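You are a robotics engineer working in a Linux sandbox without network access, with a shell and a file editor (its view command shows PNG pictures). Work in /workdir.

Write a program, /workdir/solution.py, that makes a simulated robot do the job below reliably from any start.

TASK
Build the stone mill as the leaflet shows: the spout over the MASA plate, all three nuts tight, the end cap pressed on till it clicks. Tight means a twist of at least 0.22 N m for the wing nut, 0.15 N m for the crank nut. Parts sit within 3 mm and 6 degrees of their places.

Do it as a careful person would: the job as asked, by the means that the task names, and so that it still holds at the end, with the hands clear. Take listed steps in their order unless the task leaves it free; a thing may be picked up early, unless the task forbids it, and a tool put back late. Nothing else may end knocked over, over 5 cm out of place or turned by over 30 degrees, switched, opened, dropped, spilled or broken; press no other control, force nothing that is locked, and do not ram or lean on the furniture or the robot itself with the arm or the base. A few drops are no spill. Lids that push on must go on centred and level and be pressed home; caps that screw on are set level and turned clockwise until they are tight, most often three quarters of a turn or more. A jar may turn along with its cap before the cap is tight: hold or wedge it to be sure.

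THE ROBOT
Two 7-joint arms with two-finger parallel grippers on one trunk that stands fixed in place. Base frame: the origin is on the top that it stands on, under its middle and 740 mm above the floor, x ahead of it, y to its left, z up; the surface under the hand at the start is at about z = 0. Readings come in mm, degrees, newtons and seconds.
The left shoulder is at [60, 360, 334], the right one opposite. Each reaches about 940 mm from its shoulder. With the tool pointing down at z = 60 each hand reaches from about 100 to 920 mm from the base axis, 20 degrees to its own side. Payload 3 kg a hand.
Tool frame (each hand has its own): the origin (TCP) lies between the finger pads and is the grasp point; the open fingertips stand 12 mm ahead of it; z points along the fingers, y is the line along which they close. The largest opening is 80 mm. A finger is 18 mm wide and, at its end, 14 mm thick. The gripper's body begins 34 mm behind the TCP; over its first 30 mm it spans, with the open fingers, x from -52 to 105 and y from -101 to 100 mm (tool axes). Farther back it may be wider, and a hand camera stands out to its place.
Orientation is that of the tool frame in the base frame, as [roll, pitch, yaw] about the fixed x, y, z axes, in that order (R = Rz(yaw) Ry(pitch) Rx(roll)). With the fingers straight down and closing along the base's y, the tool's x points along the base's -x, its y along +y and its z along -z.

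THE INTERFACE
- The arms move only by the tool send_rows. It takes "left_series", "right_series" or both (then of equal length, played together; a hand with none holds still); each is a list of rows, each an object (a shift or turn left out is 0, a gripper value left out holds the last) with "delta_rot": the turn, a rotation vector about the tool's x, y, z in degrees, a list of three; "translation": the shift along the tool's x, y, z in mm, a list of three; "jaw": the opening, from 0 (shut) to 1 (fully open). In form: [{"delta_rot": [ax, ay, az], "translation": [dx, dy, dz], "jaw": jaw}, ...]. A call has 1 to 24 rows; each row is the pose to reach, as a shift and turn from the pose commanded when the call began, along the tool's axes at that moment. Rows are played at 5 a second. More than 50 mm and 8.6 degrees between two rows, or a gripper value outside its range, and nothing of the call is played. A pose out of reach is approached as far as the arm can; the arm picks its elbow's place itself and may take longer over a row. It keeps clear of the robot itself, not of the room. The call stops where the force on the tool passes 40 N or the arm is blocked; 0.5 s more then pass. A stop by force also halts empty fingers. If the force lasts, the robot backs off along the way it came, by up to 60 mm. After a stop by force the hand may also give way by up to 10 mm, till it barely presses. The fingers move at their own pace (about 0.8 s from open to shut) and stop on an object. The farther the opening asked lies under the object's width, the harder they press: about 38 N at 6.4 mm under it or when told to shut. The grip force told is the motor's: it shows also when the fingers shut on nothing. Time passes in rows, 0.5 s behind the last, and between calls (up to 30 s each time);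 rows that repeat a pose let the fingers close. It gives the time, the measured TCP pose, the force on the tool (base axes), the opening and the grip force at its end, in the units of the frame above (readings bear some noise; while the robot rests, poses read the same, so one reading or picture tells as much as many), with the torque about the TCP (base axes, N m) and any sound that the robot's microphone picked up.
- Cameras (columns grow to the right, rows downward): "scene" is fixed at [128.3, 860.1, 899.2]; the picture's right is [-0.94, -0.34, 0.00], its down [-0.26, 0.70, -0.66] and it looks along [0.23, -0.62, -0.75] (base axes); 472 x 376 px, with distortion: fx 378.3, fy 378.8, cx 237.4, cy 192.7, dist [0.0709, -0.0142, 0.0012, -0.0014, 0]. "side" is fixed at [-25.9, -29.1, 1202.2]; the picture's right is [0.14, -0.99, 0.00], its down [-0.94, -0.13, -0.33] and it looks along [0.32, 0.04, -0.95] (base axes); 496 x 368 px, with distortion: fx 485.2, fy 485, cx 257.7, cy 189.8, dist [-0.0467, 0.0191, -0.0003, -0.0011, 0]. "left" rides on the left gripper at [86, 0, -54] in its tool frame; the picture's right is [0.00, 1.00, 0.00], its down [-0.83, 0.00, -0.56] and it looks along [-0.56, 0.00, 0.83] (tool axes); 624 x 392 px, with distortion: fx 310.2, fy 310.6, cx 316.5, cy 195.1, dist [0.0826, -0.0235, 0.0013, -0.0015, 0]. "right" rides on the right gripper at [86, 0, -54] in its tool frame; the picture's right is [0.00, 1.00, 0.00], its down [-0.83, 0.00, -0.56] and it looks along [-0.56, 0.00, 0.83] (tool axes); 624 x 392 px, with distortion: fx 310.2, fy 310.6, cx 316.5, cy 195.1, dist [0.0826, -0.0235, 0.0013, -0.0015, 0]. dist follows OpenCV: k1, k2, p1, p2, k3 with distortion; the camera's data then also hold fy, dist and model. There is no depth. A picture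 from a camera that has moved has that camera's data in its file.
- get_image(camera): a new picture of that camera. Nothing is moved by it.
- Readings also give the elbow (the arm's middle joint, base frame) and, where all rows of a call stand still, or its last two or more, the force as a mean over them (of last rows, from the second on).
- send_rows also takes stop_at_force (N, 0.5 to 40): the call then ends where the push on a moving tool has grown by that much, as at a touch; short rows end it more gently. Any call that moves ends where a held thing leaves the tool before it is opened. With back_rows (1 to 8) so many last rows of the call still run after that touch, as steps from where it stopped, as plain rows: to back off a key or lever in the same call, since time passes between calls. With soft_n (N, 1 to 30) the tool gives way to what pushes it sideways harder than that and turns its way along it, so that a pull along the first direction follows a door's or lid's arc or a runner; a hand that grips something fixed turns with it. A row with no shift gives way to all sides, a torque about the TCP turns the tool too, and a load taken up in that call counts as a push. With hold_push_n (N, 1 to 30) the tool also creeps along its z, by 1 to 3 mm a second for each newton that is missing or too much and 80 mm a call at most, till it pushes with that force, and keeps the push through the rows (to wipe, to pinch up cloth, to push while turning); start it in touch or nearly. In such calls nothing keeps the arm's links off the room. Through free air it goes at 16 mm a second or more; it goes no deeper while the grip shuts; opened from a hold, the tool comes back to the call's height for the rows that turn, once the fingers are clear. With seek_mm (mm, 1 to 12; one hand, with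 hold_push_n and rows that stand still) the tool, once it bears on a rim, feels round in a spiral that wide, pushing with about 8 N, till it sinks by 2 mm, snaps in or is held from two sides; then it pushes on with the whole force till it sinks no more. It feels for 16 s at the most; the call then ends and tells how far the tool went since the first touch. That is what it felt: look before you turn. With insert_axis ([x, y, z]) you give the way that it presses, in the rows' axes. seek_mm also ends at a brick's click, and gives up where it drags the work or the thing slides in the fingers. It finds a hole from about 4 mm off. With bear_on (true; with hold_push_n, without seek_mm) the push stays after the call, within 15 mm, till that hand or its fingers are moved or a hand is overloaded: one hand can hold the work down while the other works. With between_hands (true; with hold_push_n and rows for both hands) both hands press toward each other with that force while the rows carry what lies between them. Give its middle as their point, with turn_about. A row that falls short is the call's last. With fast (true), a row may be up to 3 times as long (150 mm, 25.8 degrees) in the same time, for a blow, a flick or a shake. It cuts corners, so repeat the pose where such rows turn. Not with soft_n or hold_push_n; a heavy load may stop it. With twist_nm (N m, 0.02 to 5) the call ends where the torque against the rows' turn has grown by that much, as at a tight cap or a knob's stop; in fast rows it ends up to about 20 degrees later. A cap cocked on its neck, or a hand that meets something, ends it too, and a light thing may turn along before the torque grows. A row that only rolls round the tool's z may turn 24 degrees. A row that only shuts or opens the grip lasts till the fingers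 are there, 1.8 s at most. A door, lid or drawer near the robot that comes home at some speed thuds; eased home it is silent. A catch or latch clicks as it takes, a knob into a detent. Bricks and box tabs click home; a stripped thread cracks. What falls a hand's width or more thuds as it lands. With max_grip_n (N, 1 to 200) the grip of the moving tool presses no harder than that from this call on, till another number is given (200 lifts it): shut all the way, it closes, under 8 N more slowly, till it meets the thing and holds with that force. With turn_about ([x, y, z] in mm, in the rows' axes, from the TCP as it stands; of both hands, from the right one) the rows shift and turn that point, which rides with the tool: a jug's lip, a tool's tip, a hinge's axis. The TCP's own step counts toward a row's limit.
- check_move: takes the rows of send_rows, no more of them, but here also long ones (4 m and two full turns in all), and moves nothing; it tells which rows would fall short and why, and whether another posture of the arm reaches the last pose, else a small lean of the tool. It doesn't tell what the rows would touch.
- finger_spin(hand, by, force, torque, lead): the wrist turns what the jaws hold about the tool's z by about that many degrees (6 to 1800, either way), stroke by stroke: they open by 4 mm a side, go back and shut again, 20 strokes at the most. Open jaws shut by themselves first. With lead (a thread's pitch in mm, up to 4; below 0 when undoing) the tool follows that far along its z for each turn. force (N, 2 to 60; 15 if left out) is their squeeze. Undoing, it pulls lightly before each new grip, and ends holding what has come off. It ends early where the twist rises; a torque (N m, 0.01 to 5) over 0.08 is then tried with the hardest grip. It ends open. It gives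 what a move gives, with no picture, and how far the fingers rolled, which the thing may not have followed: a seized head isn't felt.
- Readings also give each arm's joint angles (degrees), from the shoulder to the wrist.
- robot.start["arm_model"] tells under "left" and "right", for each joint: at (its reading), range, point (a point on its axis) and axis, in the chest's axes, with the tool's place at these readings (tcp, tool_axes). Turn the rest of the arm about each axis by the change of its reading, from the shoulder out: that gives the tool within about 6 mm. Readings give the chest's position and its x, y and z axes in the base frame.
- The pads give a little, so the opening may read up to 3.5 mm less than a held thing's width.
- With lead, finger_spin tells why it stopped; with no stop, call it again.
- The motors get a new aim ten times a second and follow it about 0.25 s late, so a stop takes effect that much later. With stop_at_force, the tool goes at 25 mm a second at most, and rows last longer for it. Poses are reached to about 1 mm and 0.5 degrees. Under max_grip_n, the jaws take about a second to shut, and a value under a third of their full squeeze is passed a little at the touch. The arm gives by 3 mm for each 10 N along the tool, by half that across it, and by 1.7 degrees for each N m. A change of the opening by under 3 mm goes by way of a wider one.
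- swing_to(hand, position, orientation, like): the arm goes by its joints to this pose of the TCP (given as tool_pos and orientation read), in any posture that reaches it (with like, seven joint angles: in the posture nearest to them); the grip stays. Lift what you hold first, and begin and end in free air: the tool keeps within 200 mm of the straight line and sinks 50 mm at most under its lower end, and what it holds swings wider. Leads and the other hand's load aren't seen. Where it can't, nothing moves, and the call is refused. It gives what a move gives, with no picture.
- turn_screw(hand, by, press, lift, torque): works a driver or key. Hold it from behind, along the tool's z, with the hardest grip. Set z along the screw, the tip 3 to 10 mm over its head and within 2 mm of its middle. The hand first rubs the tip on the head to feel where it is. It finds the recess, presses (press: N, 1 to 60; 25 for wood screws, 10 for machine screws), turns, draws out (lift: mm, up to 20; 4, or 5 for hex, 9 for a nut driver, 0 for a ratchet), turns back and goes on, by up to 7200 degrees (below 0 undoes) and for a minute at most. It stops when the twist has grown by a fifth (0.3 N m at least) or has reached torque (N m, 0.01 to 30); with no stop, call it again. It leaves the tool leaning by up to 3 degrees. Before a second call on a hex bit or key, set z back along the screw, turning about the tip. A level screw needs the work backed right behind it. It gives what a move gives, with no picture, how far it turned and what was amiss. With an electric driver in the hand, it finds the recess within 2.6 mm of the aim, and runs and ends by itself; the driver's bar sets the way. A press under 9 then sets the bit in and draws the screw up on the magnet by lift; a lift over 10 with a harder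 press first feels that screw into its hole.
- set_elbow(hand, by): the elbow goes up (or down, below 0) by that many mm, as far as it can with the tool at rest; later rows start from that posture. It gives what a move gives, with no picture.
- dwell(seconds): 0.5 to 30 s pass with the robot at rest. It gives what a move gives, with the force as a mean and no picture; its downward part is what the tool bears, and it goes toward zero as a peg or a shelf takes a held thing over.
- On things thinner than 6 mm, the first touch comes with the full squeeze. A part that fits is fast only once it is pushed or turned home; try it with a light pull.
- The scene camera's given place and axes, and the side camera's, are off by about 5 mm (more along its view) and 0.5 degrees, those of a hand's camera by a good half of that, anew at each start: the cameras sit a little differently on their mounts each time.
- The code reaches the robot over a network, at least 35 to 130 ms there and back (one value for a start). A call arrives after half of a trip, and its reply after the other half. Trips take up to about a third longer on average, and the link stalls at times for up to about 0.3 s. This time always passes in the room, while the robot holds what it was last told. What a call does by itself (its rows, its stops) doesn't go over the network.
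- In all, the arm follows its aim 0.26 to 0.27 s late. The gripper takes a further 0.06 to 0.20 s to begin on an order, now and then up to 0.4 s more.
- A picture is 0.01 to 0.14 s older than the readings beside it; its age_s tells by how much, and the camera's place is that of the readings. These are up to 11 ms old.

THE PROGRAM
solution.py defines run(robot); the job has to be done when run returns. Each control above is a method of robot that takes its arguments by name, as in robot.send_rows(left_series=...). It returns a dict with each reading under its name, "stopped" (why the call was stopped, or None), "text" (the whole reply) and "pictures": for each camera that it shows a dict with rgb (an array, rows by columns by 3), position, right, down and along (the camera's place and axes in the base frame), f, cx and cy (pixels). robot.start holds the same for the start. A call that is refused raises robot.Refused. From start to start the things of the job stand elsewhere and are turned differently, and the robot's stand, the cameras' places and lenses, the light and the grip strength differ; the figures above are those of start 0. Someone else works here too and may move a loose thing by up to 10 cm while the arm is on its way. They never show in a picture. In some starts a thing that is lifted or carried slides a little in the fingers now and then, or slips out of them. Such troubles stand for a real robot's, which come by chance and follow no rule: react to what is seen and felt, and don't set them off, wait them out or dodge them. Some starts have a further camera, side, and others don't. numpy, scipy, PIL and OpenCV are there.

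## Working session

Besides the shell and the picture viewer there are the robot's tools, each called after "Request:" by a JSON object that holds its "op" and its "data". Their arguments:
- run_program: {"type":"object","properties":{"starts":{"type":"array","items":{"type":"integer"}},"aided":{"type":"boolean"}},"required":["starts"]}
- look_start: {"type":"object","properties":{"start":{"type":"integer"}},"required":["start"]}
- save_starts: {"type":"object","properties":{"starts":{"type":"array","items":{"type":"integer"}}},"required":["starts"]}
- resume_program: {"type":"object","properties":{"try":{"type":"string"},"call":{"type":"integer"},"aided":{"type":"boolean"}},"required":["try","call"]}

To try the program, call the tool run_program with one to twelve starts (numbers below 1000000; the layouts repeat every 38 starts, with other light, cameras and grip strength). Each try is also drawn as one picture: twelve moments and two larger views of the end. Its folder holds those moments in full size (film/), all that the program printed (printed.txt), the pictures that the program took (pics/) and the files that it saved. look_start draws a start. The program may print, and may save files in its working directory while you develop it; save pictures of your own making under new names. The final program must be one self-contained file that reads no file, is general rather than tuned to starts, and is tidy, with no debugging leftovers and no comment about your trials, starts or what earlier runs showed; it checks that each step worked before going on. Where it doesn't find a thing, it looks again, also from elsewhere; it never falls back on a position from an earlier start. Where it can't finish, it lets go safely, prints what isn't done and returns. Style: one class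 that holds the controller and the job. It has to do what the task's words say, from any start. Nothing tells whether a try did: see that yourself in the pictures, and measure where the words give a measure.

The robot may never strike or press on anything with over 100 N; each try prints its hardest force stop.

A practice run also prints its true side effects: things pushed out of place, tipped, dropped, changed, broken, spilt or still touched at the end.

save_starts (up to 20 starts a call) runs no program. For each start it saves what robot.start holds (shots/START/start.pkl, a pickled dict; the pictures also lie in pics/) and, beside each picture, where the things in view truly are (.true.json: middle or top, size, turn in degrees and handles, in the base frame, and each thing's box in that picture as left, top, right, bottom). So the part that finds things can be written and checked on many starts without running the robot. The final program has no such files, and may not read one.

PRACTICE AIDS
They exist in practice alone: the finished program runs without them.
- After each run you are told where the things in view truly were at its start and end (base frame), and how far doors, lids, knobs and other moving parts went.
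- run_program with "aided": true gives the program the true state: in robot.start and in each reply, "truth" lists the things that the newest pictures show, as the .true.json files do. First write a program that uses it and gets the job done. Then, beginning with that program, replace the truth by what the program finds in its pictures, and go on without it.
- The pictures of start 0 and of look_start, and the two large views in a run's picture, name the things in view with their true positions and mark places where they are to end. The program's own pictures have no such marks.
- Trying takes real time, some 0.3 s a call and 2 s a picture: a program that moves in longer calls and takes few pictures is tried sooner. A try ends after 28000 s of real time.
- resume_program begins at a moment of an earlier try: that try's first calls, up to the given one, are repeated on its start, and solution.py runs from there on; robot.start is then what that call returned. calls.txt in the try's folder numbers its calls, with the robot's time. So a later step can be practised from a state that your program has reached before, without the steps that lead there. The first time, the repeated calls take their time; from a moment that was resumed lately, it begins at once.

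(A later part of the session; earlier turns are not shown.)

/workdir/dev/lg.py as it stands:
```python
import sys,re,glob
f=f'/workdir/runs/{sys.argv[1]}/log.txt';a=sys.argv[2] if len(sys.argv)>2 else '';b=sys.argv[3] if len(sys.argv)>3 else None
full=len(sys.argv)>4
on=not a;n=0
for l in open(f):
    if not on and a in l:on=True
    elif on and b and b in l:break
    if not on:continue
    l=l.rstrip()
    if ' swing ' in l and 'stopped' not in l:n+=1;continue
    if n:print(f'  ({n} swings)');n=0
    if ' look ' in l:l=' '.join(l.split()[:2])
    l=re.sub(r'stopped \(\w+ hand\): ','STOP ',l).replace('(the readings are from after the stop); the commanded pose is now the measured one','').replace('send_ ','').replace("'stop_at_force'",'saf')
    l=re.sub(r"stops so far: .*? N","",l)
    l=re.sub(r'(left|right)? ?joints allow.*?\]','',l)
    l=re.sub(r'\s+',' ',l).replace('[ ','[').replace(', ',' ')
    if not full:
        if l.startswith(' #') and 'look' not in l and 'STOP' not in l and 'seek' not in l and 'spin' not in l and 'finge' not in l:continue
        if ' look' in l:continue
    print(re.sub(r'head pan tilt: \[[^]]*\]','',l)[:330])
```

Request:
{"op": "run_program", "data": {"starts": [108,110,117,81,82,83,84,86,87,88,91,92]}}

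```text
start 108: the program ran to its end; ended at 1372 s after 742 calls; force stops 0; side effects: none; picture: runs/040_start108/film.png
truly, at the start (base frame, mm): masa trough middle [218.0, 406.0, 12.0], turned 177.0 degrees; bed stone middle [597.0, 379.0, 15.0], turned -90.0 degrees; mill spindle middle [237.0, 76.0, 6.0], turned 91.0 degrees; runner stone middle [490.0, -202.0, 22.0], turned -92.0 degrees; feed worm middle [625.0, -213.0, 25.0], turned -31.0 degrees; corn hopper middle [344.0, -186.0, 27.0], turned -102.0 degrees; mill bridge middle [557.0, -301.0, 6.0], turned -1.0 degrees; bearing bush middle [469.0, -103.0, 11.0], turned -100.0 degrees; mill crank middle [116.0, -119.0, 37.0], turned -43.0 degrees; crank grip middle [410.0, 268.0, 28.0], turned 162.0 degrees; wing nut middle [455.0, 269.0, 11.0], turned 89.0 degrees; wing nut middle [163.0, 155.0, 11.0], turned -175.0 degrees; crank nut middle [351.0, -323.0, 8.0], turned -150.0 degrees; end cap middle [480.0, 446.0, 8.0], turned 153.0 degrees; stone mill leaflet middle [639.0, 80.0, 133.0], turned -90.0 degrees; narrow divider middle [415.0, -426.0, 48.0], turned 0.0 degrees
truly, at the end (base frame, mm): masa trough middle [370.0, 80.0, 30.0], turned -90.0 degrees; bed stone middle [386.0, 80.0, 37.0], turned 180.0 degrees; mill spindle middle [385.0, 79.0, 99.0], turned -174.0 degrees; runner stone middle [386.0, 80.0, 74.0], turned -81.0 degrees; feed worm middle [386.0, 79.0, 91.0], turned 6.0 degrees; corn hopper middle [385.0, 79.0, 107.0], turned -90.0 degrees; mill bridge middle [386.0, 80.0, 146.0], turned 90.0 degrees; bearing bush middle [386.0, 79.0, 151.0], turned -129.0 degrees; mill crank middle [390.0, 42.0, 200.0], turned -84.0 degrees; crank grip middle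 [394.0, 4.0, 199.0], turned 139.0 degrees; wing nut middle [385.0, 192.0, 162.0], turned 63.0 degrees; wing nut middle [385.0, -32.0, 162.0], turned 156.0 degrees; crank nut middle [386.0, 78.0, 190.0], turned 31.0 degrees; end cap middle [394.0, 4.0, 236.0], turned 82.0 degrees
219s the trough has slid too far in the fingers
483s the feed worm slipped out of the fingers
The mill is built.
t 1372.2 cpu 120

start 110: the program ran to its end; ended at 1441 s after 745 calls; force stops 0; side effects: none; picture: runs/040_start110/film.png
truly, at the start (base frame, mm): masa trough middle [290.0, 382.0, 12.0], turned -84.0 degrees; bed stone middle [599.0, 509.0, 15.0], turned 134.0 degrees; mill spindle middle [252.0, -11.0, 6.0], turned 88.0 degrees; runner stone middle [468.0, -211.0, 22.0], turned -77.0 degrees; feed worm middle [502.0, -55.0, 25.0], turned 171.0 degrees; corn hopper middle [253.0, -294.0, 27.0], turned -82.0 degrees; mill bridge middle [579.0, -348.0, 6.0], turned -4.0 degrees; bearing bush middle [200.0, -107.0, 11.0], turned -22.0 degrees; mill crank middle [146.0, -79.0, 37.0], turned 100.0 degrees; crank grip middle [258.0, 545.0, 28.0], turned 4.0 degrees; wing nut middle [430.0, 252.0, 11.0], turned 170.0 degrees; wing nut middle [505.0, 163.0, 11.0], turned -175.0 degrees; crank nut middle [296.0, -96.0, 8.0], turned 39.0 degrees; end cap middle [519.0, 330.0, 8.0], turned -102.0 degrees; stone mill leaflet middle [639.0, 80.0, 133.0], turned -90.0 degrees; narrow divider middle [415.0, -426.0, 48.0], turned 0.0 degrees
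truly, at the end (base frame, mm): masa trough middle [371.0, 79.0, 30.0], turned -90.0 degrees; bed stone middle [385.0, 80.0, 37.0], turned 90.0 degrees; mill spindle middle [385.0, 79.0, 99.0], turned 6.0 degrees; runner stone middle [385.0, 79.0, 74.0], turned -82.0 degrees; feed worm middle [386.0, 79.0, 91.0], turned 96.0 degrees; corn hopper middle [385.0, 80.0, 107.0], turned -99.0 degrees; mill bridge middle [384.0, 79.0, 146.0], turned 90.0 degrees; bearing bush middle [385.0, 79.0, 151.0], turned 1.0 degrees; mill crank middle [389.0, 41.0, 200.0], turned -84.0 degrees; crank grip middle [392.0, 3.0, 199.0], turned -85.0 degrees; wing nut middle [385.0, 192.0, 162.0], turned 142.0 degrees; wing nut middle [385.0, -32.0, 162.0], turned 50.0 degrees; crank nut middle [385.0, 78.0, 190.0], turned 28.0 degrees; end cap middle [393.0, 3.0, 236.0], turned -158.0 degrees
1048s the crank would not go down
The mill is built.
t 1440.5 cpu 162

start 117: the program ran to its end; ended at 417 s after 229 calls; force stops 0; side effects: none; picture: runs/040_start117/film.png
truly, at the start (base frame, mm): masa trough middle [187.0, 648.0, 12.0], turned -32.0 degrees; bed stone middle [516.0, 682.0, 15.0], turned 118.0 degrees; mill spindle middle [263.0, 374.0, 6.0], turned 89.0 degrees; runner stone middle [504.0, 96.0, 22.0], turned -81.0 degrees; feed worm middle [209.0, 289.0, 25.0], turned 152.0 degrees; corn hopper middle [152.0, -16.0, 27.0], turned 144.0 degrees; mill bridge middle [505.0, -47.0, 6.0], turned 174.0 degrees; bearing bush middle [350.0, 95.0, 11.0], turned 111.0 degrees; mill crank middle [241.0, 204.0, 37.0], turned 90.0 degrees; crank grip middle [510.0, 841.0, 28.0], turned -151.0 degrees; wing nut middle [415.0, 842.0, 11.0], turned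 -63.0 degrees; wing nut middle [505.0, 394.0, 11.0], turned -121.0 degrees; crank nut middle [171.0, 215.0, 8.0], turned 69.0 degrees; end cap middle [632.0, 661.0, 8.0], turned -40.0 degrees; stone mill leaflet middle [639.0, 380.0, 133.0], turned -90.0 degrees; narrow divider middle [415.0, -126.0, 48.0], turned 0.0 degrees
truly, at the end (base frame, mm): masa trough middle [370.0, 380.0, 30.0], turned -90.0 degrees; bed stone middle [503.0, 347.0, 37.0], turned 94.0 degrees; mill spindle middle [385.0, 683.0, 6.0], turned -75.0 degrees; runner stone middle [504.0, 96.0, 22.0], turned -81.0 degrees; feed worm middle [209.0, 289.0, 25.0], turned 152.0 degrees; corn hopper middle [152.0, -16.0, 27.0], turned 144.0 degrees; mill bridge middle [505.0, -47.0, 6.0], turned 174.0 degrees; bearing bush middle [350.0, 95.0, 11.0], turned 111.0 degrees; mill crank middle [241.0, 204.0, 37.0], turned 90.0 degrees; crank grip middle [510.0, 841.0, 28.0], turned -151.0 degrees; wing nut middle [415.0, 842.0, 11.0], turned -63.0 degrees; wing nut middle [505.0, 394.0, 11.0], turned -121.0 degrees; crank nut middle [171.0, 215.0, 8.0], turned 69.0 degrees; end cap middle [632.0, 661.0, 8.0], turned -40.0 degrees
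truly, parts that move: pink mailer right inner wall turns from 90 (shut) to 0 (open) degrees: -0 at the start, -0 to -0 on the way, -0 at the end
262s the bed stone slipped out of the fingers
336s the bed stone is nowhere to be seen
407s the bed stone is nowhere to be seen
Giving up: the bed stone is nowhere to be seen.
Not done: bed stone, spindle, runner stone, feed worm, hopper, bridge, bush, first wing nut, second wing nut, crank, crank nut, grip, end cap
t 416.9 cpu 163

start 81: the program ran to its end; ended at 1308 s after 709 calls; force stops 0; side effects: none; picture: runs/040_start81/film.png
truly, at the start (base frame, mm): masa trough middle [281.0, 409.0, 12.0], turned -19.0 degrees; bed stone middle [581.0, 394.0, 15.0], turned -41.0 degrees; mill spindle middle [205.0, 51.0, 6.0], turned 85.0 degrees; runner stone middle [469.0, -248.0, 22.0], turned -92.0 degrees; feed worm middle [316.0, -373.0, 25.0], turned 20.0 degrees; corn hopper middle [237.0, -237.0, 27.0], turned -177.0 degrees; mill bridge middle [515.0, -345.0, 6.0], turned 0.0 degrees; bearing bush middle [10.0, -136.0, 11.0], turned -114.0 degrees; mill crank middle [104.0, -73.0, 37.0], turned -93.0 degrees; crank grip middle [463.0, 384.0, 28.0], turned 66.0 degrees; wing nut middle [119.0, 101.0, 11.0], turned -170.0 degrees; wing nut middle [434.0, 333.0, 11.0], turned -180.0 degrees; crank nut middle [460.0, -93.0, 8.0], turned -93.0 degrees; end cap middle [284.0, -143.0, 8.0], turned 155.0 degrees; stone mill leaflet middle [589.0, 30.0, 133.0], turned -90.0 degrees
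truly, at the end (base frame, mm): masa trough middle [320.0, 30.0, 30.0], turned -90.0 degrees; bed stone middle [334.0, 31.0, 37.0], turned -90.0 degrees; mill spindle middle [336.0, 29.0, 99.0], turned 5.0 degrees; runner stone middle [336.0, 30.0, 74.0], turned 6.0 degrees; feed worm middle [336.0, 30.0, 91.0], turned 93.0 degrees; corn hopper middle [336.0, 29.0, 107.0], turned -167.0 degrees; mill bridge middle [336.0, 30.0, 146.0], turned 90.0 degrees; bearing bush middle [336.0, 29.0, 151.0], turned -79.0 degrees; mill crank middle [339.0, -9.0, 200.0], turned -86.0 degrees; crank grip middle [342.0, -46.0, 199.0], turned 22.0 degrees; wing nut middle [335.0, 142.0, 162.0], turned -130.0 degrees; wing nut middle [335.0, -82.0, 162.0], turned 96.0 degrees; crank nut middle [336.0, 28.0, 190.0], turned -107.0 degrees; end cap middle [342.0, -47.0, 236.0], turned 175.0 degrees
545s there is no free way for the right arm
The mill is built.
t 1308.1 cpu 145

start 82: the program ran to its end; ended at 1352 s after 721 calls; force stops 0; side effects: none; picture: runs/040_start82/film.png
truly, at the start (base frame, mm): masa trough middle [302.0, 272.0, 12.0], turned 162.0 degrees; bed stone middle [491.0, 386.0, 15.0], turned -87.0 degrees; mill spindle middle [189.0, 46.0, 6.0], turned 92.0 degrees; runner stone middle [435.0, -247.0, 22.0], turned -90.0 degrees; feed worm middle [634.0, -176.0, 25.0], turned -170.0 degrees; corn hopper middle [250.0, -209.0, 27.0], turned -95.0 degrees; mill bridge middle [524.0, -356.0, 6.0], turned 0.0 degrees; bearing bush middle [363.0, -406.0, 11.0], turned -145.0 degrees; mill crank middle [100.0, -101.0, 37.0], turned -83.0 degrees; crank grip middle [538.0, 493.0, 28.0], turned -51.0 degrees; wing nut middle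 [108.0, 154.0, 11.0], turned 97.0 degrees; wing nut middle [261.0, 493.0, 11.0], turned 159.0 degrees; crank nut middle [554.0, -435.0, 8.0], turned -136.0 degrees; end cap middle [231.0, 131.0, 8.0], turned -79.0 degrees; stone mill leaflet middle [550.0, 79.0, 133.0], turned -95.0 degrees; narrow divider middle [365.0, -476.0, 48.0], turned 0.0 degrees
truly, at the end (base frame, mm): masa trough middle [321.0, 29.0, 30.0], turned -88.0 degrees; bed stone middle [336.0, 30.0, 37.0], turned 180.0 degrees; mill spindle middle [335.0, 30.0, 99.0], turned 1.0 degrees; runner stone middle [335.0, 30.0, 74.0], turned -84.0 degrees; corn hopper middle [335.0, 30.0, 107.0], turned -85.0 degrees; mill bridge middle [335.0, 31.0, 146.0], turned 90.0 degrees; bearing bush middle [335.0, 30.0, 151.0], turned 19.0 degrees; mill crank middle [335.0, -8.0, 200.0], turned -90.0 degrees; crank grip middle [335.0, -46.0, 200.0], turned -126.0 degrees; wing nut middle [335.0, 142.0, 162.0], turned -129.0 degrees; wing nut middle [335.0, -82.0, 162.0], turned -113.0 degrees; crank nut middle [335.0, 29.0, 190.0], turned 159.0 degrees; end cap middle [335.0, -45.0, 236.0], turned 87.0 degrees
truly, parts that move: pink mailer right lid wing turns from 90 (shut) to 0 (open) degrees: 0 at the start, 0 to 0 on the way, 0 at the end; pink mailer right inner wall turns from 90 (shut) to 0 (open) degrees: -0 at the start, -0 to -0 on the way, -0 at the end
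151s the spindle is not where it was
The mill is built.
t 1351.6 cpu 123

start 83: the program ran to its end; ended at 894 s after 424 calls; force stops 0; side effects: none; picture: runs/040_start83/film.png
truly, at the start (base frame, mm): masa trough middle [289.0, 448.0, 12.0], turned 90.0 degrees; bed stone middle [576.0, 430.0, 15.0], turned 67.0 degrees; mill spindle middle [246.0, 142.0, 6.0], turned 101.0 degrees; runner stone middle [495.0, -200.0, 22.0], turned -91.0 degrees; feed worm middle [492.0, -107.0, 25.0], turned -154.0 degrees; corn hopper middle [334.0, -232.0, 27.0], turned -79.0 degrees; mill bridge middle [317.0, -343.0, 6.0], turned 3.0 degrees; bearing bush middle [58.0, -179.0, 11.0], turned -73.0 degrees; mill crank middle [218.0, -40.0, 37.0], turned 124.0 degrees; crank grip middle [476.0, 264.0, 28.0], turned 159.0 degrees; wing nut middle [109.0, 17.0, 11.0], turned -96.0 degrees; wing nut middle [188.0, 181.0, 11.0], turned -7.0 degrees; crank nut middle [261.0, -124.0, 8.0], turned -126.0 degrees; end cap middle [412.0, 293.0, 8.0], turned -72.0 degrees; stone mill leaflet middle [644.0, 118.0, 133.0], turned -88.0 degrees; narrow divider middle [415.0, -426.0, 48.0], turned 0.0 degrees
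truly, at the end (base frame, mm): masa trough middle [370.0, 79.0, 30.0], turned -90.0 degrees; bed stone middle [386.0, 81.0, 37.0], turned 0.0 degrees; mill spindle middle [350.0, 337.0, 6.0], turned 60.0 degrees; runner stone middle [495.0, -200.0, 22.0], turned -91.0 degrees; feed worm middle [492.0, -107.0, 25.0], turned -154.0 degrees; corn hopper middle [334.0, -232.0, 27.0], turned -79.0 degrees; mill bridge middle [317.0, -343.0, 6.0], turned 3.0 degrees; bearing bush middle [58.0, -179.0, 11.0], turned -73.0 degrees; mill crank middle [218.0, -40.0, 37.0], turned 124.0 degrees; crank grip middle [476.0, 264.0, 28.0], turned 159.0 degrees; wing nut middle [109.0, 17.0, 11.0], turned -96.0 degrees; wing nut middle [188.0, 181.0, 11.0], turned -7.0 degrees; crank nut middle [261.0, -124.0, 8.0], turned -126.0 degrees; end cap middle [412.0, 293.0, 8.0], turned -72.0 degrees
168s the spindle is not where it was
450s the spindle would not go down
600s the spindle would not go down
729s the spindle would not go down
861s the spindle would not go down
Giving up: the spindle would not go down.
Not done: spindle, runner stone, feed worm, hopper, bridge, bush, first wing nut, second wing nut, crank, crank nut, grip, end cap
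t 894.1 cpu 138

start 84: the program ran to its end; ended at 1734 s after 940 calls; force stops 0; side effects: none; picture: runs/040_start84/film.png
truly, at the start (base frame, mm): masa trough middle [238.0, 754.0, 12.0], turned -172.0 degrees; bed stone middle [618.0, 679.0, 15.0], turned -3.0 degrees; mill spindle middle [261.0, 366.0, 6.0], turned 83.0 degrees; runner stone middle [431.0, 170.0, 22.0], turned -80.0 degrees; feed worm middle [201.0, 265.0, 25.0], turned 6.0 degrees; corn hopper middle [264.0, 96.0, 27.0], turned -84.0 degrees; mill bridge middle [629.0, -38.0, 6.0], turned -110.0 degrees; bearing bush middle [487.0, 335.0, 11.0], turned -107.0 degrees; mill crank middle [100.0, 509.0, 37.0], turned 143.0 degrees; crank grip middle [429.0, 750.0, 28.0], turned -12.0 degrees; wing nut middle [440.0, 547.0, 11.0], turned -168.0 degrees; wing nut middle [476.0, 660.0, 11.0], turned -86.0 degrees; crank nut middle [96.0, 159.0, 8.0], turned 142.0 degrees; end cap middle [513.0, 289.0, 8.0], turned -17.0 degrees; narrow divider middle [415.0, -126.0, 48.0], turned 0.0 degrees; wide divider middle [415.0, -174.0, 48.0], turned 0.0 degrees
truly, at the end (base frame, mm): masa trough middle [371.0, 381.0, 30.0], turned -90.0 degrees; bed stone middle [386.0, 381.0, 37.0], turned -90.0 degrees; mill spindle middle [385.0, 380.0, 99.0], turned -178.0 degrees; runner stone middle [385.0, 380.0, 74.0], turned -85.0 degrees; feed worm middle [385.0, 380.0, 91.0], turned -87.0 degrees; corn hopper middle [385.0, 381.0, 107.0], turned -41.0 degrees; mill bridge middle [385.0, 381.0, 146.0], turned 90.0 degrees; bearing bush middle [385.0, 380.0, 151.0], turned -99.0 degrees; mill crank middle [387.0, 342.0, 200.0], turned -87.0 degrees; crank grip middle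 [389.0, 305.0, 200.0], turned -54.0 degrees; wing nut middle [385.0, 268.0, 162.0], turned 68.0 degrees; wing nut middle [385.0, 492.0, 162.0], turned -103.0 degrees; crank nut middle [385.0, 379.0, 190.0], turned -107.0 degrees; end cap middle [389.0, 305.0, 236.0], turned -31.0 degrees
512s the feed worm slipped out of the fingers
598s no hand can take hold of the feed worm
1041s the second wing nut slipped out of the fingers
The mill is built.
t 1733.8 cpu 250

start 86: the program ran to its end; ended at 1326 s after 717 calls; force stops 0; side effects: none; picture: runs/040_start86/film.png
truly, at the start (base frame, mm): masa trough middle [328.0, 176.0, 12.0], turned -68.0 degrees; bed stone middle [621.0, 220.0, 15.0], turned 88.0 degrees; mill spindle middle [262.0, -119.0, 6.0], turned 89.0 degrees; runner stone middle [421.0, -334.0, 22.0], turned -66.0 degrees; feed worm middle [509.0, -63.0, 25.0], turned 145.0 degrees; corn hopper middle [390.0, -500.0, 27.0], turned -154.0 degrees; mill bridge middle [649.0, -576.0, 6.0], turned 108.0 degrees; bearing bush middle [82.0, -121.0, 11.0], turned -75.0 degrees; mill crank middle [158.0, -491.0, 37.0], turned 162.0 degrees; crank grip middle [384.0, 32.0, 28.0], turned -64.0 degrees; wing nut middle [221.0, -222.0, 11.0], turned 82.0 degrees; wing nut middle [141.0, -82.0, 11.0], turned 98.0 degrees; crank nut middle [545.0, -497.0, 8.0], turned 4.0 degrees; end cap middle [86.0, 71.0, 8.0], turned -8.0 degrees; narrow divider middle [415.0, -626.0, 48.0], turned 0.0 degrees; wide divider middle [415.0, -674.0, 48.0], turned 0.0 degrees
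truly, at the end (base frame, mm): masa trough middle [370.0, -119.0, 30.0], turned -91.0 degrees; bed stone middle [384.0, -120.0, 37.0], turned 180.0 degrees; mill spindle middle [385.0, -121.0, 99.0], turned 6.0 degrees; runner stone middle [385.0, -120.0, 74.0], turned -81.0 degrees; feed worm middle [385.0, -121.0, 91.0], turned 97.0 degrees; corn hopper middle [384.0, -120.0, 107.0], turned -95.0 degrees; mill bridge middle [384.0, -120.0, 146.0], turned 90.0 degrees; bearing bush middle [385.0, -121.0, 151.0], turned -136.0 degrees; mill crank middle [390.0, -158.0, 200.0], turned -82.0 degrees; crank grip middle [396.0, -195.0, 199.0], turned -116.0 degrees; wing nut middle [385.0, -232.0, 162.0], turned 37.0 degrees; wing nut middle [385.0, -8.0, 162.0], turned 110.0 degrees; crank nut middle [385.0, -122.0, 190.0], turned -18.0 degrees; end cap middle [396.0, -196.0, 236.0], turned -60.0 degrees
truly, parts that move: pink mailer right lid wing turns from 90 (shut) to 0 (open) degrees: 0 at the start, 0 to 0 on the way, 0 at the end
194s the spindle is not where it was
The mill is built.
t 1326.0 cpu 129

start 87: the program ran to its end; ended at 1485 s after 837 calls; force stops 0; side effects: none; picture: runs/040_start87/film.png
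truly, at the start (base frame, mm): masa trough middle [335.0, 472.0, 12.0], turned -159.0 degrees; bed stone middle [565.0, 401.0, 15.0], turned 99.0 degrees; mill spindle middle [256.0, 66.0, 6.0], turned 100.0 degrees; runner stone middle [318.0, -193.0, 22.0], turned 58.0 degrees; feed worm middle [663.0, -248.0, 25.0], turned 135.0 degrees; corn hopper middle [117.0, -179.0, 27.0], turned -147.0 degrees; mill bridge middle [589.0, -333.0, 6.0], turned -5.0 degrees; bearing bush middle [150.0, 29.0, 11.0], turned -166.0 degrees; mill crank middle [328.0, -88.0, 37.0], turned 175.0 degrees; crank grip middle [562.0, 559.0, 28.0], turned 167.0 degrees; wing nut middle [244.0, 240.0, 11.0], turned 72.0 degrees; wing nut middle [152.0, 85.0, 11.0], turned 101.0 degrees; crank nut middle [488.0, -236.0, 8.0], turned -51.0 degrees; end cap middle [391.0, 291.0, 8.0], turned 49.0 degrees; stone mill leaflet middle [645.0, 102.0, 133.0], turned -90.0 degrees
truly, at the end (base frame, mm): masa trough middle [371.0, 80.0, 30.0], turned -90.0 degrees; bed stone middle [386.0, 81.0, 37.0], turned 90.0 degrees; mill spindle middle [385.0, 79.0, 99.0], turned -174.0 degrees; runner stone middle [386.0, 79.0, 74.0], turned -82.0 degrees; feed worm middle [386.0, 79.0, 91.0], turned -84.0 degrees; corn hopper middle [385.0, 79.0, 107.0], turned 135.0 degrees; mill bridge middle [385.0, 79.0, 146.0], turned 90.0 degrees; bearing bush middle [386.0, 79.0, 151.0], turned -130.0 degrees; mill crank middle [391.0, 41.0, 200.0], turned -83.0 degrees; crank grip middle [395.0, 4.0, 199.0], turned 158.0 degrees; wing nut middle [385.0, 192.0, 162.0], turned -129.0 degrees; wing nut middle [385.0, -32.0, 162.0], turned 142.0 degrees; crank nut middle [386.0, 78.0, 190.0], turned -106.0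 degrees; end cap middle [395.0, 3.0, 235.0], turned 24.0 degrees
340s the runner stone has slid too far in the fingers
1307s the grip would not go down
The mill is built.
t 1484.7 cpu 145

start 88: the program ran to its end; ended at 1305 s after 697 calls; force stops 0; side effects: none; picture: runs/040_start88/film.png
truly, at the start (base frame, mm): masa trough middle [283.0, 337.0, 12.0], turned 117.0 degrees; bed stone middle [563.0, 277.0, 15.0], turned -76.0 degrees; mill spindle middle [249.0, 44.0, 6.0], turned 98.0 degrees; runner stone middle [505.0, -290.0, 22.0], turned -90.0 degrees; feed worm middle [361.0, -213.0, 25.0], turned -58.0 degrees; corn hopper middle [362.0, -397.0, 27.0], turned 178.0 degrees; mill bridge middle [576.0, -392.0, 6.0], turned -3.0 degrees; bearing bush middle [163.0, 13.0, 11.0], turned 37.0 degrees; mill crank middle [256.0, -177.0, 37.0], turned -85.0 degrees; crank grip middle [496.0, 122.0, 28.0], turned 121.0 degrees; wing nut middle [160.0, 100.0, 11.0], turned 66.0 degrees; wing nut middle [392.0, 164.0, 11.0], turned -162.0 degrees; crank nut middle [416.0, -215.0, 8.0], turned -113.0 degrees; end cap middle [503.0, -19.0, 8.0], turned -4.0 degrees; stone mill leaflet middle [639.0, -20.0, 133.0], turned -90.0 degrees; narrow divider middle [415.0, -526.0, 48.0], turned 0.0 degrees
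truly, at the end (base frame, mm): masa trough middle [370.0, -19.0, 30.0], turned -90.0 degrees; bed stone middle [384.0, -19.0, 37.0], turned -90.0 degrees; mill spindle middle [385.0, -21.0, 99.0], turned 4.0 degrees; runner stone middle [385.0, -20.0, 74.0], turned 7.0 degrees; feed worm middle [385.0, -20.0, 91.0], turned 5.0 degrees; corn hopper middle [386.0, -21.0, 107.0], turned -140.0 degrees; mill bridge middle [385.0, -20.0, 146.0], turned 90.0 degrees; bearing bush middle [385.0, -21.0, 151.0], turned -17.0 degrees; mill crank middle [387.0, -59.0, 200.0], turned -86.0 degrees; crank grip middle [390.0, -96.0, 199.0], turned 34.0 degrees; wing nut middle [385.0, -132.0, 162.0], turned 19.0 degrees; wing nut middle [385.0, 92.0, 162.0], turned 94.0 degrees; crank nut middle [385.0, -22.0, 190.0], turned 164.0 degrees; end cap middle [390.0, -97.0, 236.0], turned 16.0 degrees
truly, parts that move: pink mailer right lid wing turns from 90 (shut) to 0 (open) degrees: 0 at the start, 0 to 0 on the way, 0 at the end
551s the bridge is not where it was
The mill is built.
t 1305.1 cpu 132

start 91: the program ran to its end; ended at 1348 s after 686 calls; force stops 0; side effects: none; picture: runs/040_start91/film.png
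truly, at the start (base frame, mm): masa trough middle [310.0, 334.0, 12.0], turned -100.0 degrees; bed stone middle [544.0, 440.0, 15.0], turned -30.0 degrees; mill spindle middle [250.0, 43.0, 6.0], turned 84.0 degrees; runner stone middle [525.0, -208.0, 22.0], turned -84.0 degrees; feed worm middle [171.0, 94.0, 25.0], turned -169.0 degrees; corn hopper middle [274.0, -233.0, 27.0], turned 105.0 degrees; mill bridge middle [666.0, -339.0, 6.0], turned 104.0 degrees; bearing bush middle [451.0, -369.0, 11.0], turned 112.0 degrees; mill crank middle [146.0, -50.0, 37.0], turned 173.0 degrees; crank grip middle [498.0, 308.0, 28.0], turned 147.0 degrees; wing nut middle [178.0, 145.0, 11.0], turned -141.0 degrees; wing nut middle [498.0, 195.0, 11.0], turned -1.0 degrees; crank nut middle [177.0, 24.0, 8.0], turned -148.0 degrees; end cap middle [428.0, -98.0, 8.0], turned 101.0 degrees; stone mill leaflet middle [630.0, 100.0, 133.0], turned -90.0 degrees
truly, at the end (base frame, mm): masa trough middle [371.0, 80.0, 30.0], turned -90.0 degrees; bed stone middle [386.0, 80.0, 37.0], turned -90.0 degrees; mill spindle middle [386.0, 79.0, 99.0], turned -172.0 degrees; runner stone middle [386.0, 80.0, 74.0], turned 8.0 degrees; feed worm middle [386.0, 79.0, 91.0], turned -84.0 degrees; corn hopper middle [385.0, 79.0, 107.0], turned 97.0 degrees; mill bridge middle [386.0, 79.0, 146.0], turned 90.0 degrees; bearing bush middle [386.0, 79.0, 151.0], turned 111.0 degrees; mill crank middle [391.0, 41.0, 200.0], turned -83.0 degrees; crank grip middle [396.0, 4.0, 199.0], turned 110.0 degrees; wing nut middle [385.0, -32.0, 162.0], turned -160.0 degrees; wing nut middle [385.0, 192.0, 162.0], turned -71.0 degrees; crank nut middle [386.0, 78.0, 190.0], turned 47.0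 degrees; end cap middle [396.0, 3.0, 235.0], turned 124.0 degrees
The mill is built.
t 1347.7 cpu 206

start 92: the program ran to its end; ended at 1472 s after 775 calls; force stops 0; side effects: none; picture: runs/040_start92/film.png
truly, at the start (base frame, mm): masa trough middle [248.0, 337.0, 12.0], turned -121.0 degrees; bed stone middle [543.0, 339.0, 15.0], turned -164.0 degrees; mill spindle middle [259.0, -46.0, 6.0], turned 106.0 degrees; runner stone middle [509.0, -250.0, 22.0], turned -90.0 degrees; feed worm middle [374.0, -158.0, 25.0], turned -62.0 degrees; corn hopper middle [225.0, -371.0, 27.0], turned 47.0 degrees; mill bridge middle [530.0, -394.0, 6.0], turned -3.0 degrees; bearing bush middle [98.0, -9.0, 11.0], turned -96.0 degrees; mill crank middle [279.0, -231.0, 37.0], turned 151.0 degrees; crank grip middle [445.0, 370.0, 28.0], turned -84.0 degrees; wing nut middle [137.0, -85.0, 11.0], turned -138.0 degrees; wing nut middle [497.0, 123.0, 11.0], turned 128.0 degrees; crank nut middle [157.0, 31.0, 8.0], turned -83.0 degrees; end cap middle [259.0, 92.0, 8.0], turned 38.0 degrees; stone mill leaflet middle [644.0, 43.0, 133.0], turned -90.0 degrees
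truly, at the end (base frame, mm): masa trough middle [370.0, 29.0, 30.0], turned -90.0 degrees; bed stone middle [386.0, 29.0, 37.0], turned 180.0 degrees; mill spindle middle [385.0, 30.0, 99.0], turned 0.0 degrees; runner stone middle [385.0, 30.0, 74.0], turned 94.0 degrees; feed worm middle [385.0, 30.0, 91.0], turned 1.0 degrees; corn hopper middle [384.0, 30.0, 107.0], turned 72.0 degrees; mill bridge middle [384.0, 30.0, 146.0], turned 90.0 degrees; bearing bush middle [385.0, 29.0, 151.0], turned -128.0 degrees; mill crank middle [386.0, -8.0, 200.0], turned -89.0 degrees; crank grip middle [387.0, -46.0, 200.0], turned -143.0 degrees; wing nut middle [385.0, -82.0, 162.0], turned 167.0 degrees; wing nut middle [385.0, 142.0, 162.0], turned 97.0 degrees; crank nut middle [385.0, 29.0, 190.0], turned 114.0 degrees; end cap middle [387.0, -46.0, 236.0], turned -159.0 degrees
408s the runner stone would not go down
The mill is built.
t 1472.5 cpu 187
```

```bash
cd /workdir; python3 dev/lg.py 040_start83 "PART spindle" "zzz" | cut -c1-200 | head -120
```

```text
PART spindle
  (7 swings)
 confirm [0.0 0.19 0.55 0.32 -0.0 0.0] 0.47
 confirm [0.01 0.01 0.03 0.01 -0.0 0.0] 0.0
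CHECKPOINT trouble1 83
 TROUBLE the spindle is not where it was
  (1 swings)
  (1 swings)
INSPECT spindle True 0.39 (array([256.6 2. ]) np.float64(-69.5))
  (7 swings)
 confirm [0.0 -1.57 -1.36 -0.06 0.0 0.0] 0.38
 confirm [0.85 -0.28 0.06 -0.15 0.0 -0.0] 0.52
 grasp [0.93 0.02 0.79 0.15 -0.08 -0.06] 0.6 11.7
  (5 swings)
 slid [0.06 -0.05 -0.02 0.0 0.02 0.02] 0.52 0.6
 confirm [0.0 -0.41 -0.78 -0.11 0.0 -0.0] 0.41
CHECKPOINT spindle_aside 113
 room feed worm 0.06 0.05
 room first wing nut 1.14 1.1
 room second wing nut 3.41 3.24
 room crank 0.13 0.13
 room crank nut 0.56 0.56
 room grip 0.37 0.12
 room end cap 1.08 1.01
PART trough
 plan trough left True 6.39 [-59.83 -50.2 17.5 -0.0 -0.0 -50.0]
  (8 swings)
 confirm [0.24 -1.57 0.0 -0.0 -0.0 -0.4] 0.45
 confirm [-0.93 1.27 1.19 -0.0 0.0 0.36] 0.54
 grasp [-0.72 -0.05 0.27 0.08 0.05 -2.4] 0.65 3.2
  (6 swings)
 slid [-0.05 0.05 0.18 0.22 -0.07 0.03] 0.58 0.65
 drift [-0.03 0.17 0.06 0.01 -0.0 0.0] 0.47
 slid [-0.05 0.04 -0.02 0.05 0.07 0.01] 0.61 0.65
 drift [0.34 0.52 0.84 0.01 -0.01 -0.01] 0.6
 felt 0 12.77 [0.0 0.0 0.0] [-0.2 -0.5 1.7]
 felt 1 5.93 [0.0 0.0 0.0] [1.0 0.4 -0.7]
 felt 0 0.11 [0.0 0.0 0.0] [0.5 1.3 3.2]
 felt 0 0.2 [0.0 0.0 0.0] [1.3 0.2 2.5]
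 seated at [0.05 -0.49 18.2 -0.02 -0.04 -0.1]
 drift [-0.15 0.68 0.39 0.01 0.02 -0.01] 0.69
 lies at [-0.51 -0.44 18.61 0.0 0.02 0.18] [-0.51 -0.44 0.61 0.0 0.02 0.18] 0.66
CHECKPOINT trough 146
PART bed stone
 plan bed stone left True 3.69 [35.5 -0.0 28.11 9.42 9.42 -89.64]
  (3 swings)
 confirm [-0.25 -0.19 0.0 -0.0 0.0 -1.21] 0.77
 confirm [-0.05 0.02 0.47 0.0 0.0 0.21] 0.71
 grasp [-0.7 -0.14 0.49 -0.03 -0.15 0.11] 0.68 37.5
  (4 swings)
 slid [-0.01 -0.03 0.03 0.03 -0.03 -0.0] 0.71 0.68
 drift [0.0 -0.05 0.92 0.01 0.01 -0.0] 0.63
 slid [-0.0 -0.01 0.01 -0.0 0.01 -0.01] 0.73 0.68
 drift [0.51 0.03 0.13 0.0 -0.01 -0.01] 0.51
 felt 0 10.19 [0.0 0.0 0.0] [0.6 -0.5 3.9]
 felt 1 3.11 [0.0 0.0 0.0] [0.0 -0.4 1.5]
 felt 0 1.01 [0.0 0.0 0.0] [-0.4 0.4 5.8]
 seated at [0.2 1.33 22.51 -0.09 0.03 -0.11]
 drift [0.17 0.44 0.87 0.01 0.01 -0.01] 0.75
 lies at [0.63 0.39 21.55 -0.19 0.15 -0.15] [0.63 0.39 0.05 -0.19 0.15 -0.15] 0.83
CHECKPOINT bed stone 172
PART spindle
 plan spindle right True 2.86 [-10.49 0.0 97.0 0.0 -60.0 0.0]
  (8 swings)
 confirm [0.0 0.77 0.65 0.34 0.0 0.0] 0.44
 confirm [0.05 -0.11 0.01 -0.04 0.0 0.0] 0.41
 grasp [-0.54 -0.55 0.52 0.48 0.03 -0.42] 0.33 11.4
  (7 swings)
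 slid [0.06 0.27 0.03 -0.19 0.01 0.42] 0.51 0.33
 drift [1.09 -0.95 -0.05 -0.01 -0.02 0.02] 0.35
 slid [0.1 0.12 0.08 0.01 0.03 -0.07] 0.61 0.33
 drift [1.26 -0.68 -0.19 0.01 -0.02 0.02] 0.63
 felt 0 23.3 [0.0 0.0 0.0] [0.2 0.0 0.9]
 felt 0 18.8 [0.0 0.0 0.0] [-0.2 0.0 2.7]
 felt 1 19.38 [0.0 0.0 0.0] [0.8 -0.5 3.1]
 felt 2 19.08 [0.0 0.0 0.0] [0.1 0.6 2.6]
 drift [1.28 -1.03 0.05 0.0 0.0 0.03] 0.7
 slid [0.03 0.05 0.06 -0.03 -0.01 0.09] 0.78 0.33
 felt 3 18.58 [0.0 0.0 0.0] [0.8 -0.6 3.2]
 felt 4 18.7 [0.91 0.97 0.0] [-0.6 -0.3 2.4]
 felt 5 18.72 [0.0 0.0 0.0] [-0.9 -0.4 3.0]
 drift [1.33 -0.98 0.12 -0.0 -0.0 0.03] 0.68
 slid [-0.01 0.01 0.02 0.01 -0.01 -0.01] 0.78 0.33
 felt 6 18.75 [0.0 0.0 0.0] [-1.2 -0.5 3.3]
 felt 7 18.49 [0.0 0.0 0.0] [0.5 0.7 3.2]
 felt 8 18.61 [-0.86 0.14 0.0] [-0.5 -0.5 6.2]
 drift [1.25 -1.02 -0.0 0.0 0.0 0.03] 0.7
 slid [-0.01 0.04 0.03 -0.05 -0.0 0.14] 0.77 0.33
 felt 9 18.61 [0.0 0.0 0.0] [-0.2 -0.2 3.3]
 felt 10 18.49 [0.0 0.0 0.0] [-0.8 -0.7 5.9]
 felt 11 18.51 [0.0 0.0 0.0] [-1.1 -1.1 3.5]
 drift [1.28 -1.14 -0.11 0.0 0.0 0.03] 0.65
 slid [-0.01 -0.03 0.01 0.09 -0.01 -0.22] 0.78 0.33
 felt 12 18.96 [-0.38 -1.6 0.0] [-1.3 1.1 3.2]
 felt 13 18.98 [0.0 0.0 0.0] [0.2 0.6 6.0]
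 felt 14 18.92 [0.0 0.0 0.0] [-0.2 -0.2 2.5]
 drift [1.2 -0.89 0.16 0.0 0.0 0.03] 0.68
 slid [-0.02 0.01 0.02 0.01 -0.02 0.01] 0.78 0.33
CHECKPOINT trouble2 224
 TROUBLE the spindle would not go down
  (6 swings)
 slid [0.06 -0.07 0.05 -0.02 -0.02 0.04] 0.53 0.33
 confirm [0.0 0.59 0.58 0.18 0.0 0.0] 0.54
 plan spindle left True 5.2 [-10.1 0.0 97.0 -100.65 0.0 149.23]
  (12 swings)
 confirm [-0.0 1.33 -0.88 -0.01 -0.0 -0.0] 0.53
 confirm [0.16 -0.02 0.25 0.01 0.0 -0.0] 0.15
 grasp [0.21 -0.1 -0.94 -0.09 0.39 -0.16] 0.32 11.6
  (5 swings)
 slid [0.05 0.05 0.08 -0.01 0.0 0.03] 0.31 0.32
 drift [-0.24 0.62 0.59 0.03 -0.0 -0.02] 0.72
 slid [0.03 0.02 0.0 -0.01 -0.16 0.0] 0.32 0.32
 drift [0.11 0.58 0.86 0.02 -0.02 -0.01] 0.72
 felt 0 25.9 [0.0 0.0 0.0] [0.3 0.2 -0.8]
 felt 0 18.8 [0.0 0.0 0.0] [-1.3 0.1 4.5]
 felt 1 18.77 [0.0 0.0 0.0] [-0.8 0.1 2.5]
 felt 2 18.81 [0.0 0.0 0.0] [0.3 -0.2 1.1]
 drift [0.18 0.41 0.93 0.03 -0.01 -0.02] 0.76
 slid [-0.03 0.03 -0.04 0.0 -0.16 0.09] 0.31 0.32
 felt 3 18.75 [0.0 0.0 0.0] [0.1 0.6 5.8]
```

View /workdir/runs/040_start117/film.png

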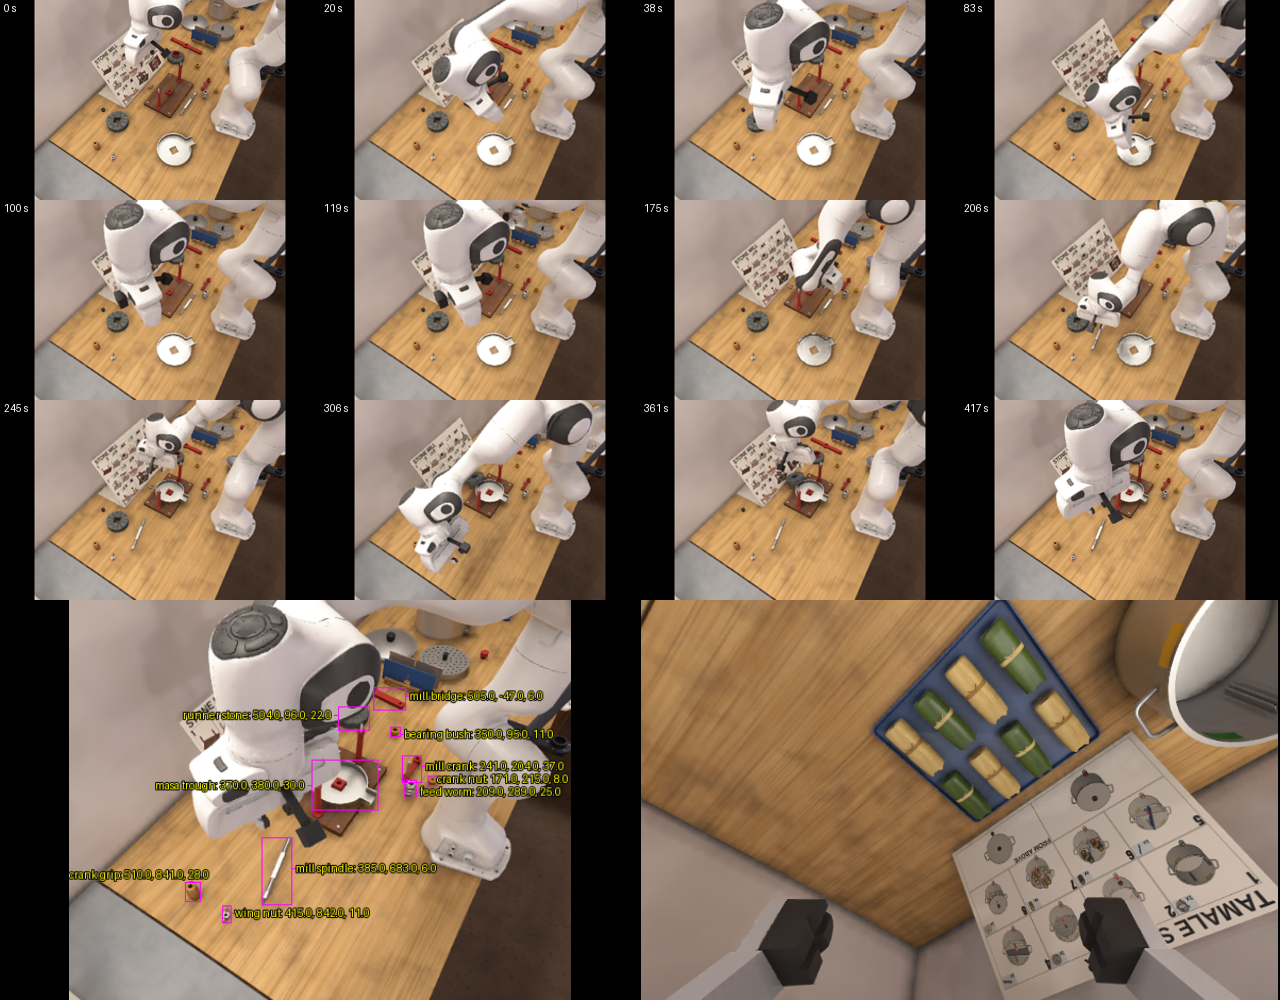

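```bash
cd /workdir; ls runs/040_start83 | grep spindle | tr '\n' ' '; cat dev/ov.py; grep -n "INSPECT spindle" runs/040_start83/log.txt; cat dev/t60.py | head -40
```

```text
ck_spindle_aside.pkl v042_spindle-look_from_above.pkl v081_spindle-come_down.pkl v083_spindle-come_down.pkl v086_spindle-look_from_above.pkl v088_spindle-look_from_above.pkl v097_spindle-come_down.pkl v099_spindle-come_down.pkl v102_spindle-pick.pkl v109_spindle-carry.pkl v113_spindle-put_down.pkl v182_spindle-come_down.pkl v184_spindle-come_down.pkl v187_spindle-pick.pkl v196_spindle-carry.pkl v198_spindle-seat.pkl v205_spindle-feel_in.pkl v210_spindle-feel_in.pkl v215_spindle-feel_in.pkl v219_spindle-feel_in.pkl v224_spindle-feel_in.pkl v233_spindle-carry.pkl v237_spindle-put_down.pkl v251_spindle-come_down.pkl v253_spindle-come_down.pkl v256_spindle-pick.pkl v263_spindle-carry.pkl v265_spindle-seat.pkl v272_spindle-feel_in.pkl v277_spindle-feel_in.pkl v282_spindle-feel_in.pkl v286_spindle-feel_in.pkl v291_spindle-feel_in.pkl v299_spindle-carry.pkl v303_spindle-put_down.pkl v310_spindle-come_down.pkl v312_spindle-come_down.pkl v315_spindle-pick.pkl v322_spindle-carry.pkl v324_spindle-seat.pkl v331_spindle-feel_in.pkl v336_spindle-feel_in.pkl v341_spindle-feel_in.pkl v345_spindle-feel_in.pkl v350_spindle-feel_in.pkl v361_spindle-carry.pkl v365_spindle-put_down.pkl v368_spindle-come_down.pkl v370_spindle-come_down.pkl v373_spindle-pick.pkl v381_spindle-carry.pkl v383_spindle-seat.pkl v391_spindle-feel_in.pkl v396_spindle-feel_in.pkl v401_spindle-feel_in.pkl v405_spindle-feel_in.pkl v410_spindle-feel_in.pkl v418_spindle-carry.pkl v422_spindle-put_down.pkl from dv import *
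def shapeof(n):return KINDS[n if n in KINDS else n.split(' ',1)[1]].shape
def show(v,names=None,size=500,full=False,pad=14):
    items=[]
    for h,l in v.load.items():
        if l and h==v.hand:items.append((l[0],shapeof(l[0]),v.tool@l[1]))
    held=[l[0] for l in v.load.values() if l]
    for n,(P,s) in v.world.items():
        if P is not None and n not in held and (s or (names and n in names)):items.append((n,shapeof(n),P))
    items.append(('base',BASE,v.base))
    if names:items.sort(key=lambda i:i[0] not in names)
    if full:
        im=cv2.resize(np.ascontiguousarray(v.rgb[::-1,::-1,::-1]),None,fx=size/624,fy=size/624,interpolation=cv2.INTER_AREA if size<624 else cv2.INTER_CUBIC)
        cv2.putText(im,v.name[:28],(3,12),0,.42,(255,0,0),1);return im
    return overlay(v,[i[1:] for i in items],size,label=v.name[:30],pad=pad)
def V(run,n):return loadv(glob.glob(f'/workdir/runs/{run}/v{n:03d}_*.pkl')[0])
if __name__=='__main__':
    run=sys.argv[1];ims=[]
    full='full' in sys.argv;size=next((int(a[2:]) for a in sys.argv if a.startswith('s=')),500);cols=next((int(a[2:]) for a in sys.argv if a.startswith('c=')),3)
    for a in sys.argv[2:]:
        if a[0].isdigit():
            n,*names=a.split(':');ims.append(show(V(run,int(n)),names,size,full))
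    mont(ims,'/workdir/v/a.png',cols)
47:INSPECT spindle True 0.53 (array([226.8, 237.3]), np.float64(-73.9))
111:INSPECT spindle True 0.39 (array([256.6,   2. ]), np.float64(-69.5))
from t54 import *
def build(run,n):
    v=V(run,n);s=int(run.split('start')[1]);b=world(s%38);b.__class__=E;b.out=[];b.base=v.base;b.fixtures={'base':(BASE,v.base)}
    for k,(P,st) in v.world.items():b.parts[k].pose,b.parts[k].seated,b.parts[k].done=P,st,st
    for h,l in v.load.items():b.load[h]=l and Record(part=b.parts[l[0]],pose=l[1])
    b.q=[v];return b,v
if __name__=='__main__':
  ims=[]
  for run in ('026_start47','026_start55','026_start64'):
    fs=sorted(glob.glob(f'/workdir/runs/{run}/v*_grip-*')+glob.glob(f'/workdir/runs/{run}/v*_endcap-*')+glob.glob(f'/workdir/runs/{run}/v*_cranknut-*'))
    for f in fs:
        n=int(f.split('/v')[-1][:3]);b,v=build(run,n);c=b.parts['crank']
        if not c.seated or not any(a in f for a in('look_from_above','carry','seat')):continue
        if 'cranknut' in f:b.parts['crank nut'].done=False
        y0=yaw_of(c.pose);t=time.time()
        if 'look_from_above' in f:
            b.q=[v];b.find_crank();o=[x for x in b.out if len(x)==5][0];sup=o[3];sec=np.sort(o[4])[::-1][[3,6]]
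        else:b.sight_mate(b.localise(v));sup=b.out[-1][-1];sec=''
        print(run,v.name[:26],f'{y0:.1f}->{yaw_of(c.pose):.1f}',untwist(inv(b.base)@c.pose)[:3],round(tilt_of(c.pose),1),round(sup,2),sec,f'{time.time()-t:.0f}s',flush=True)
```

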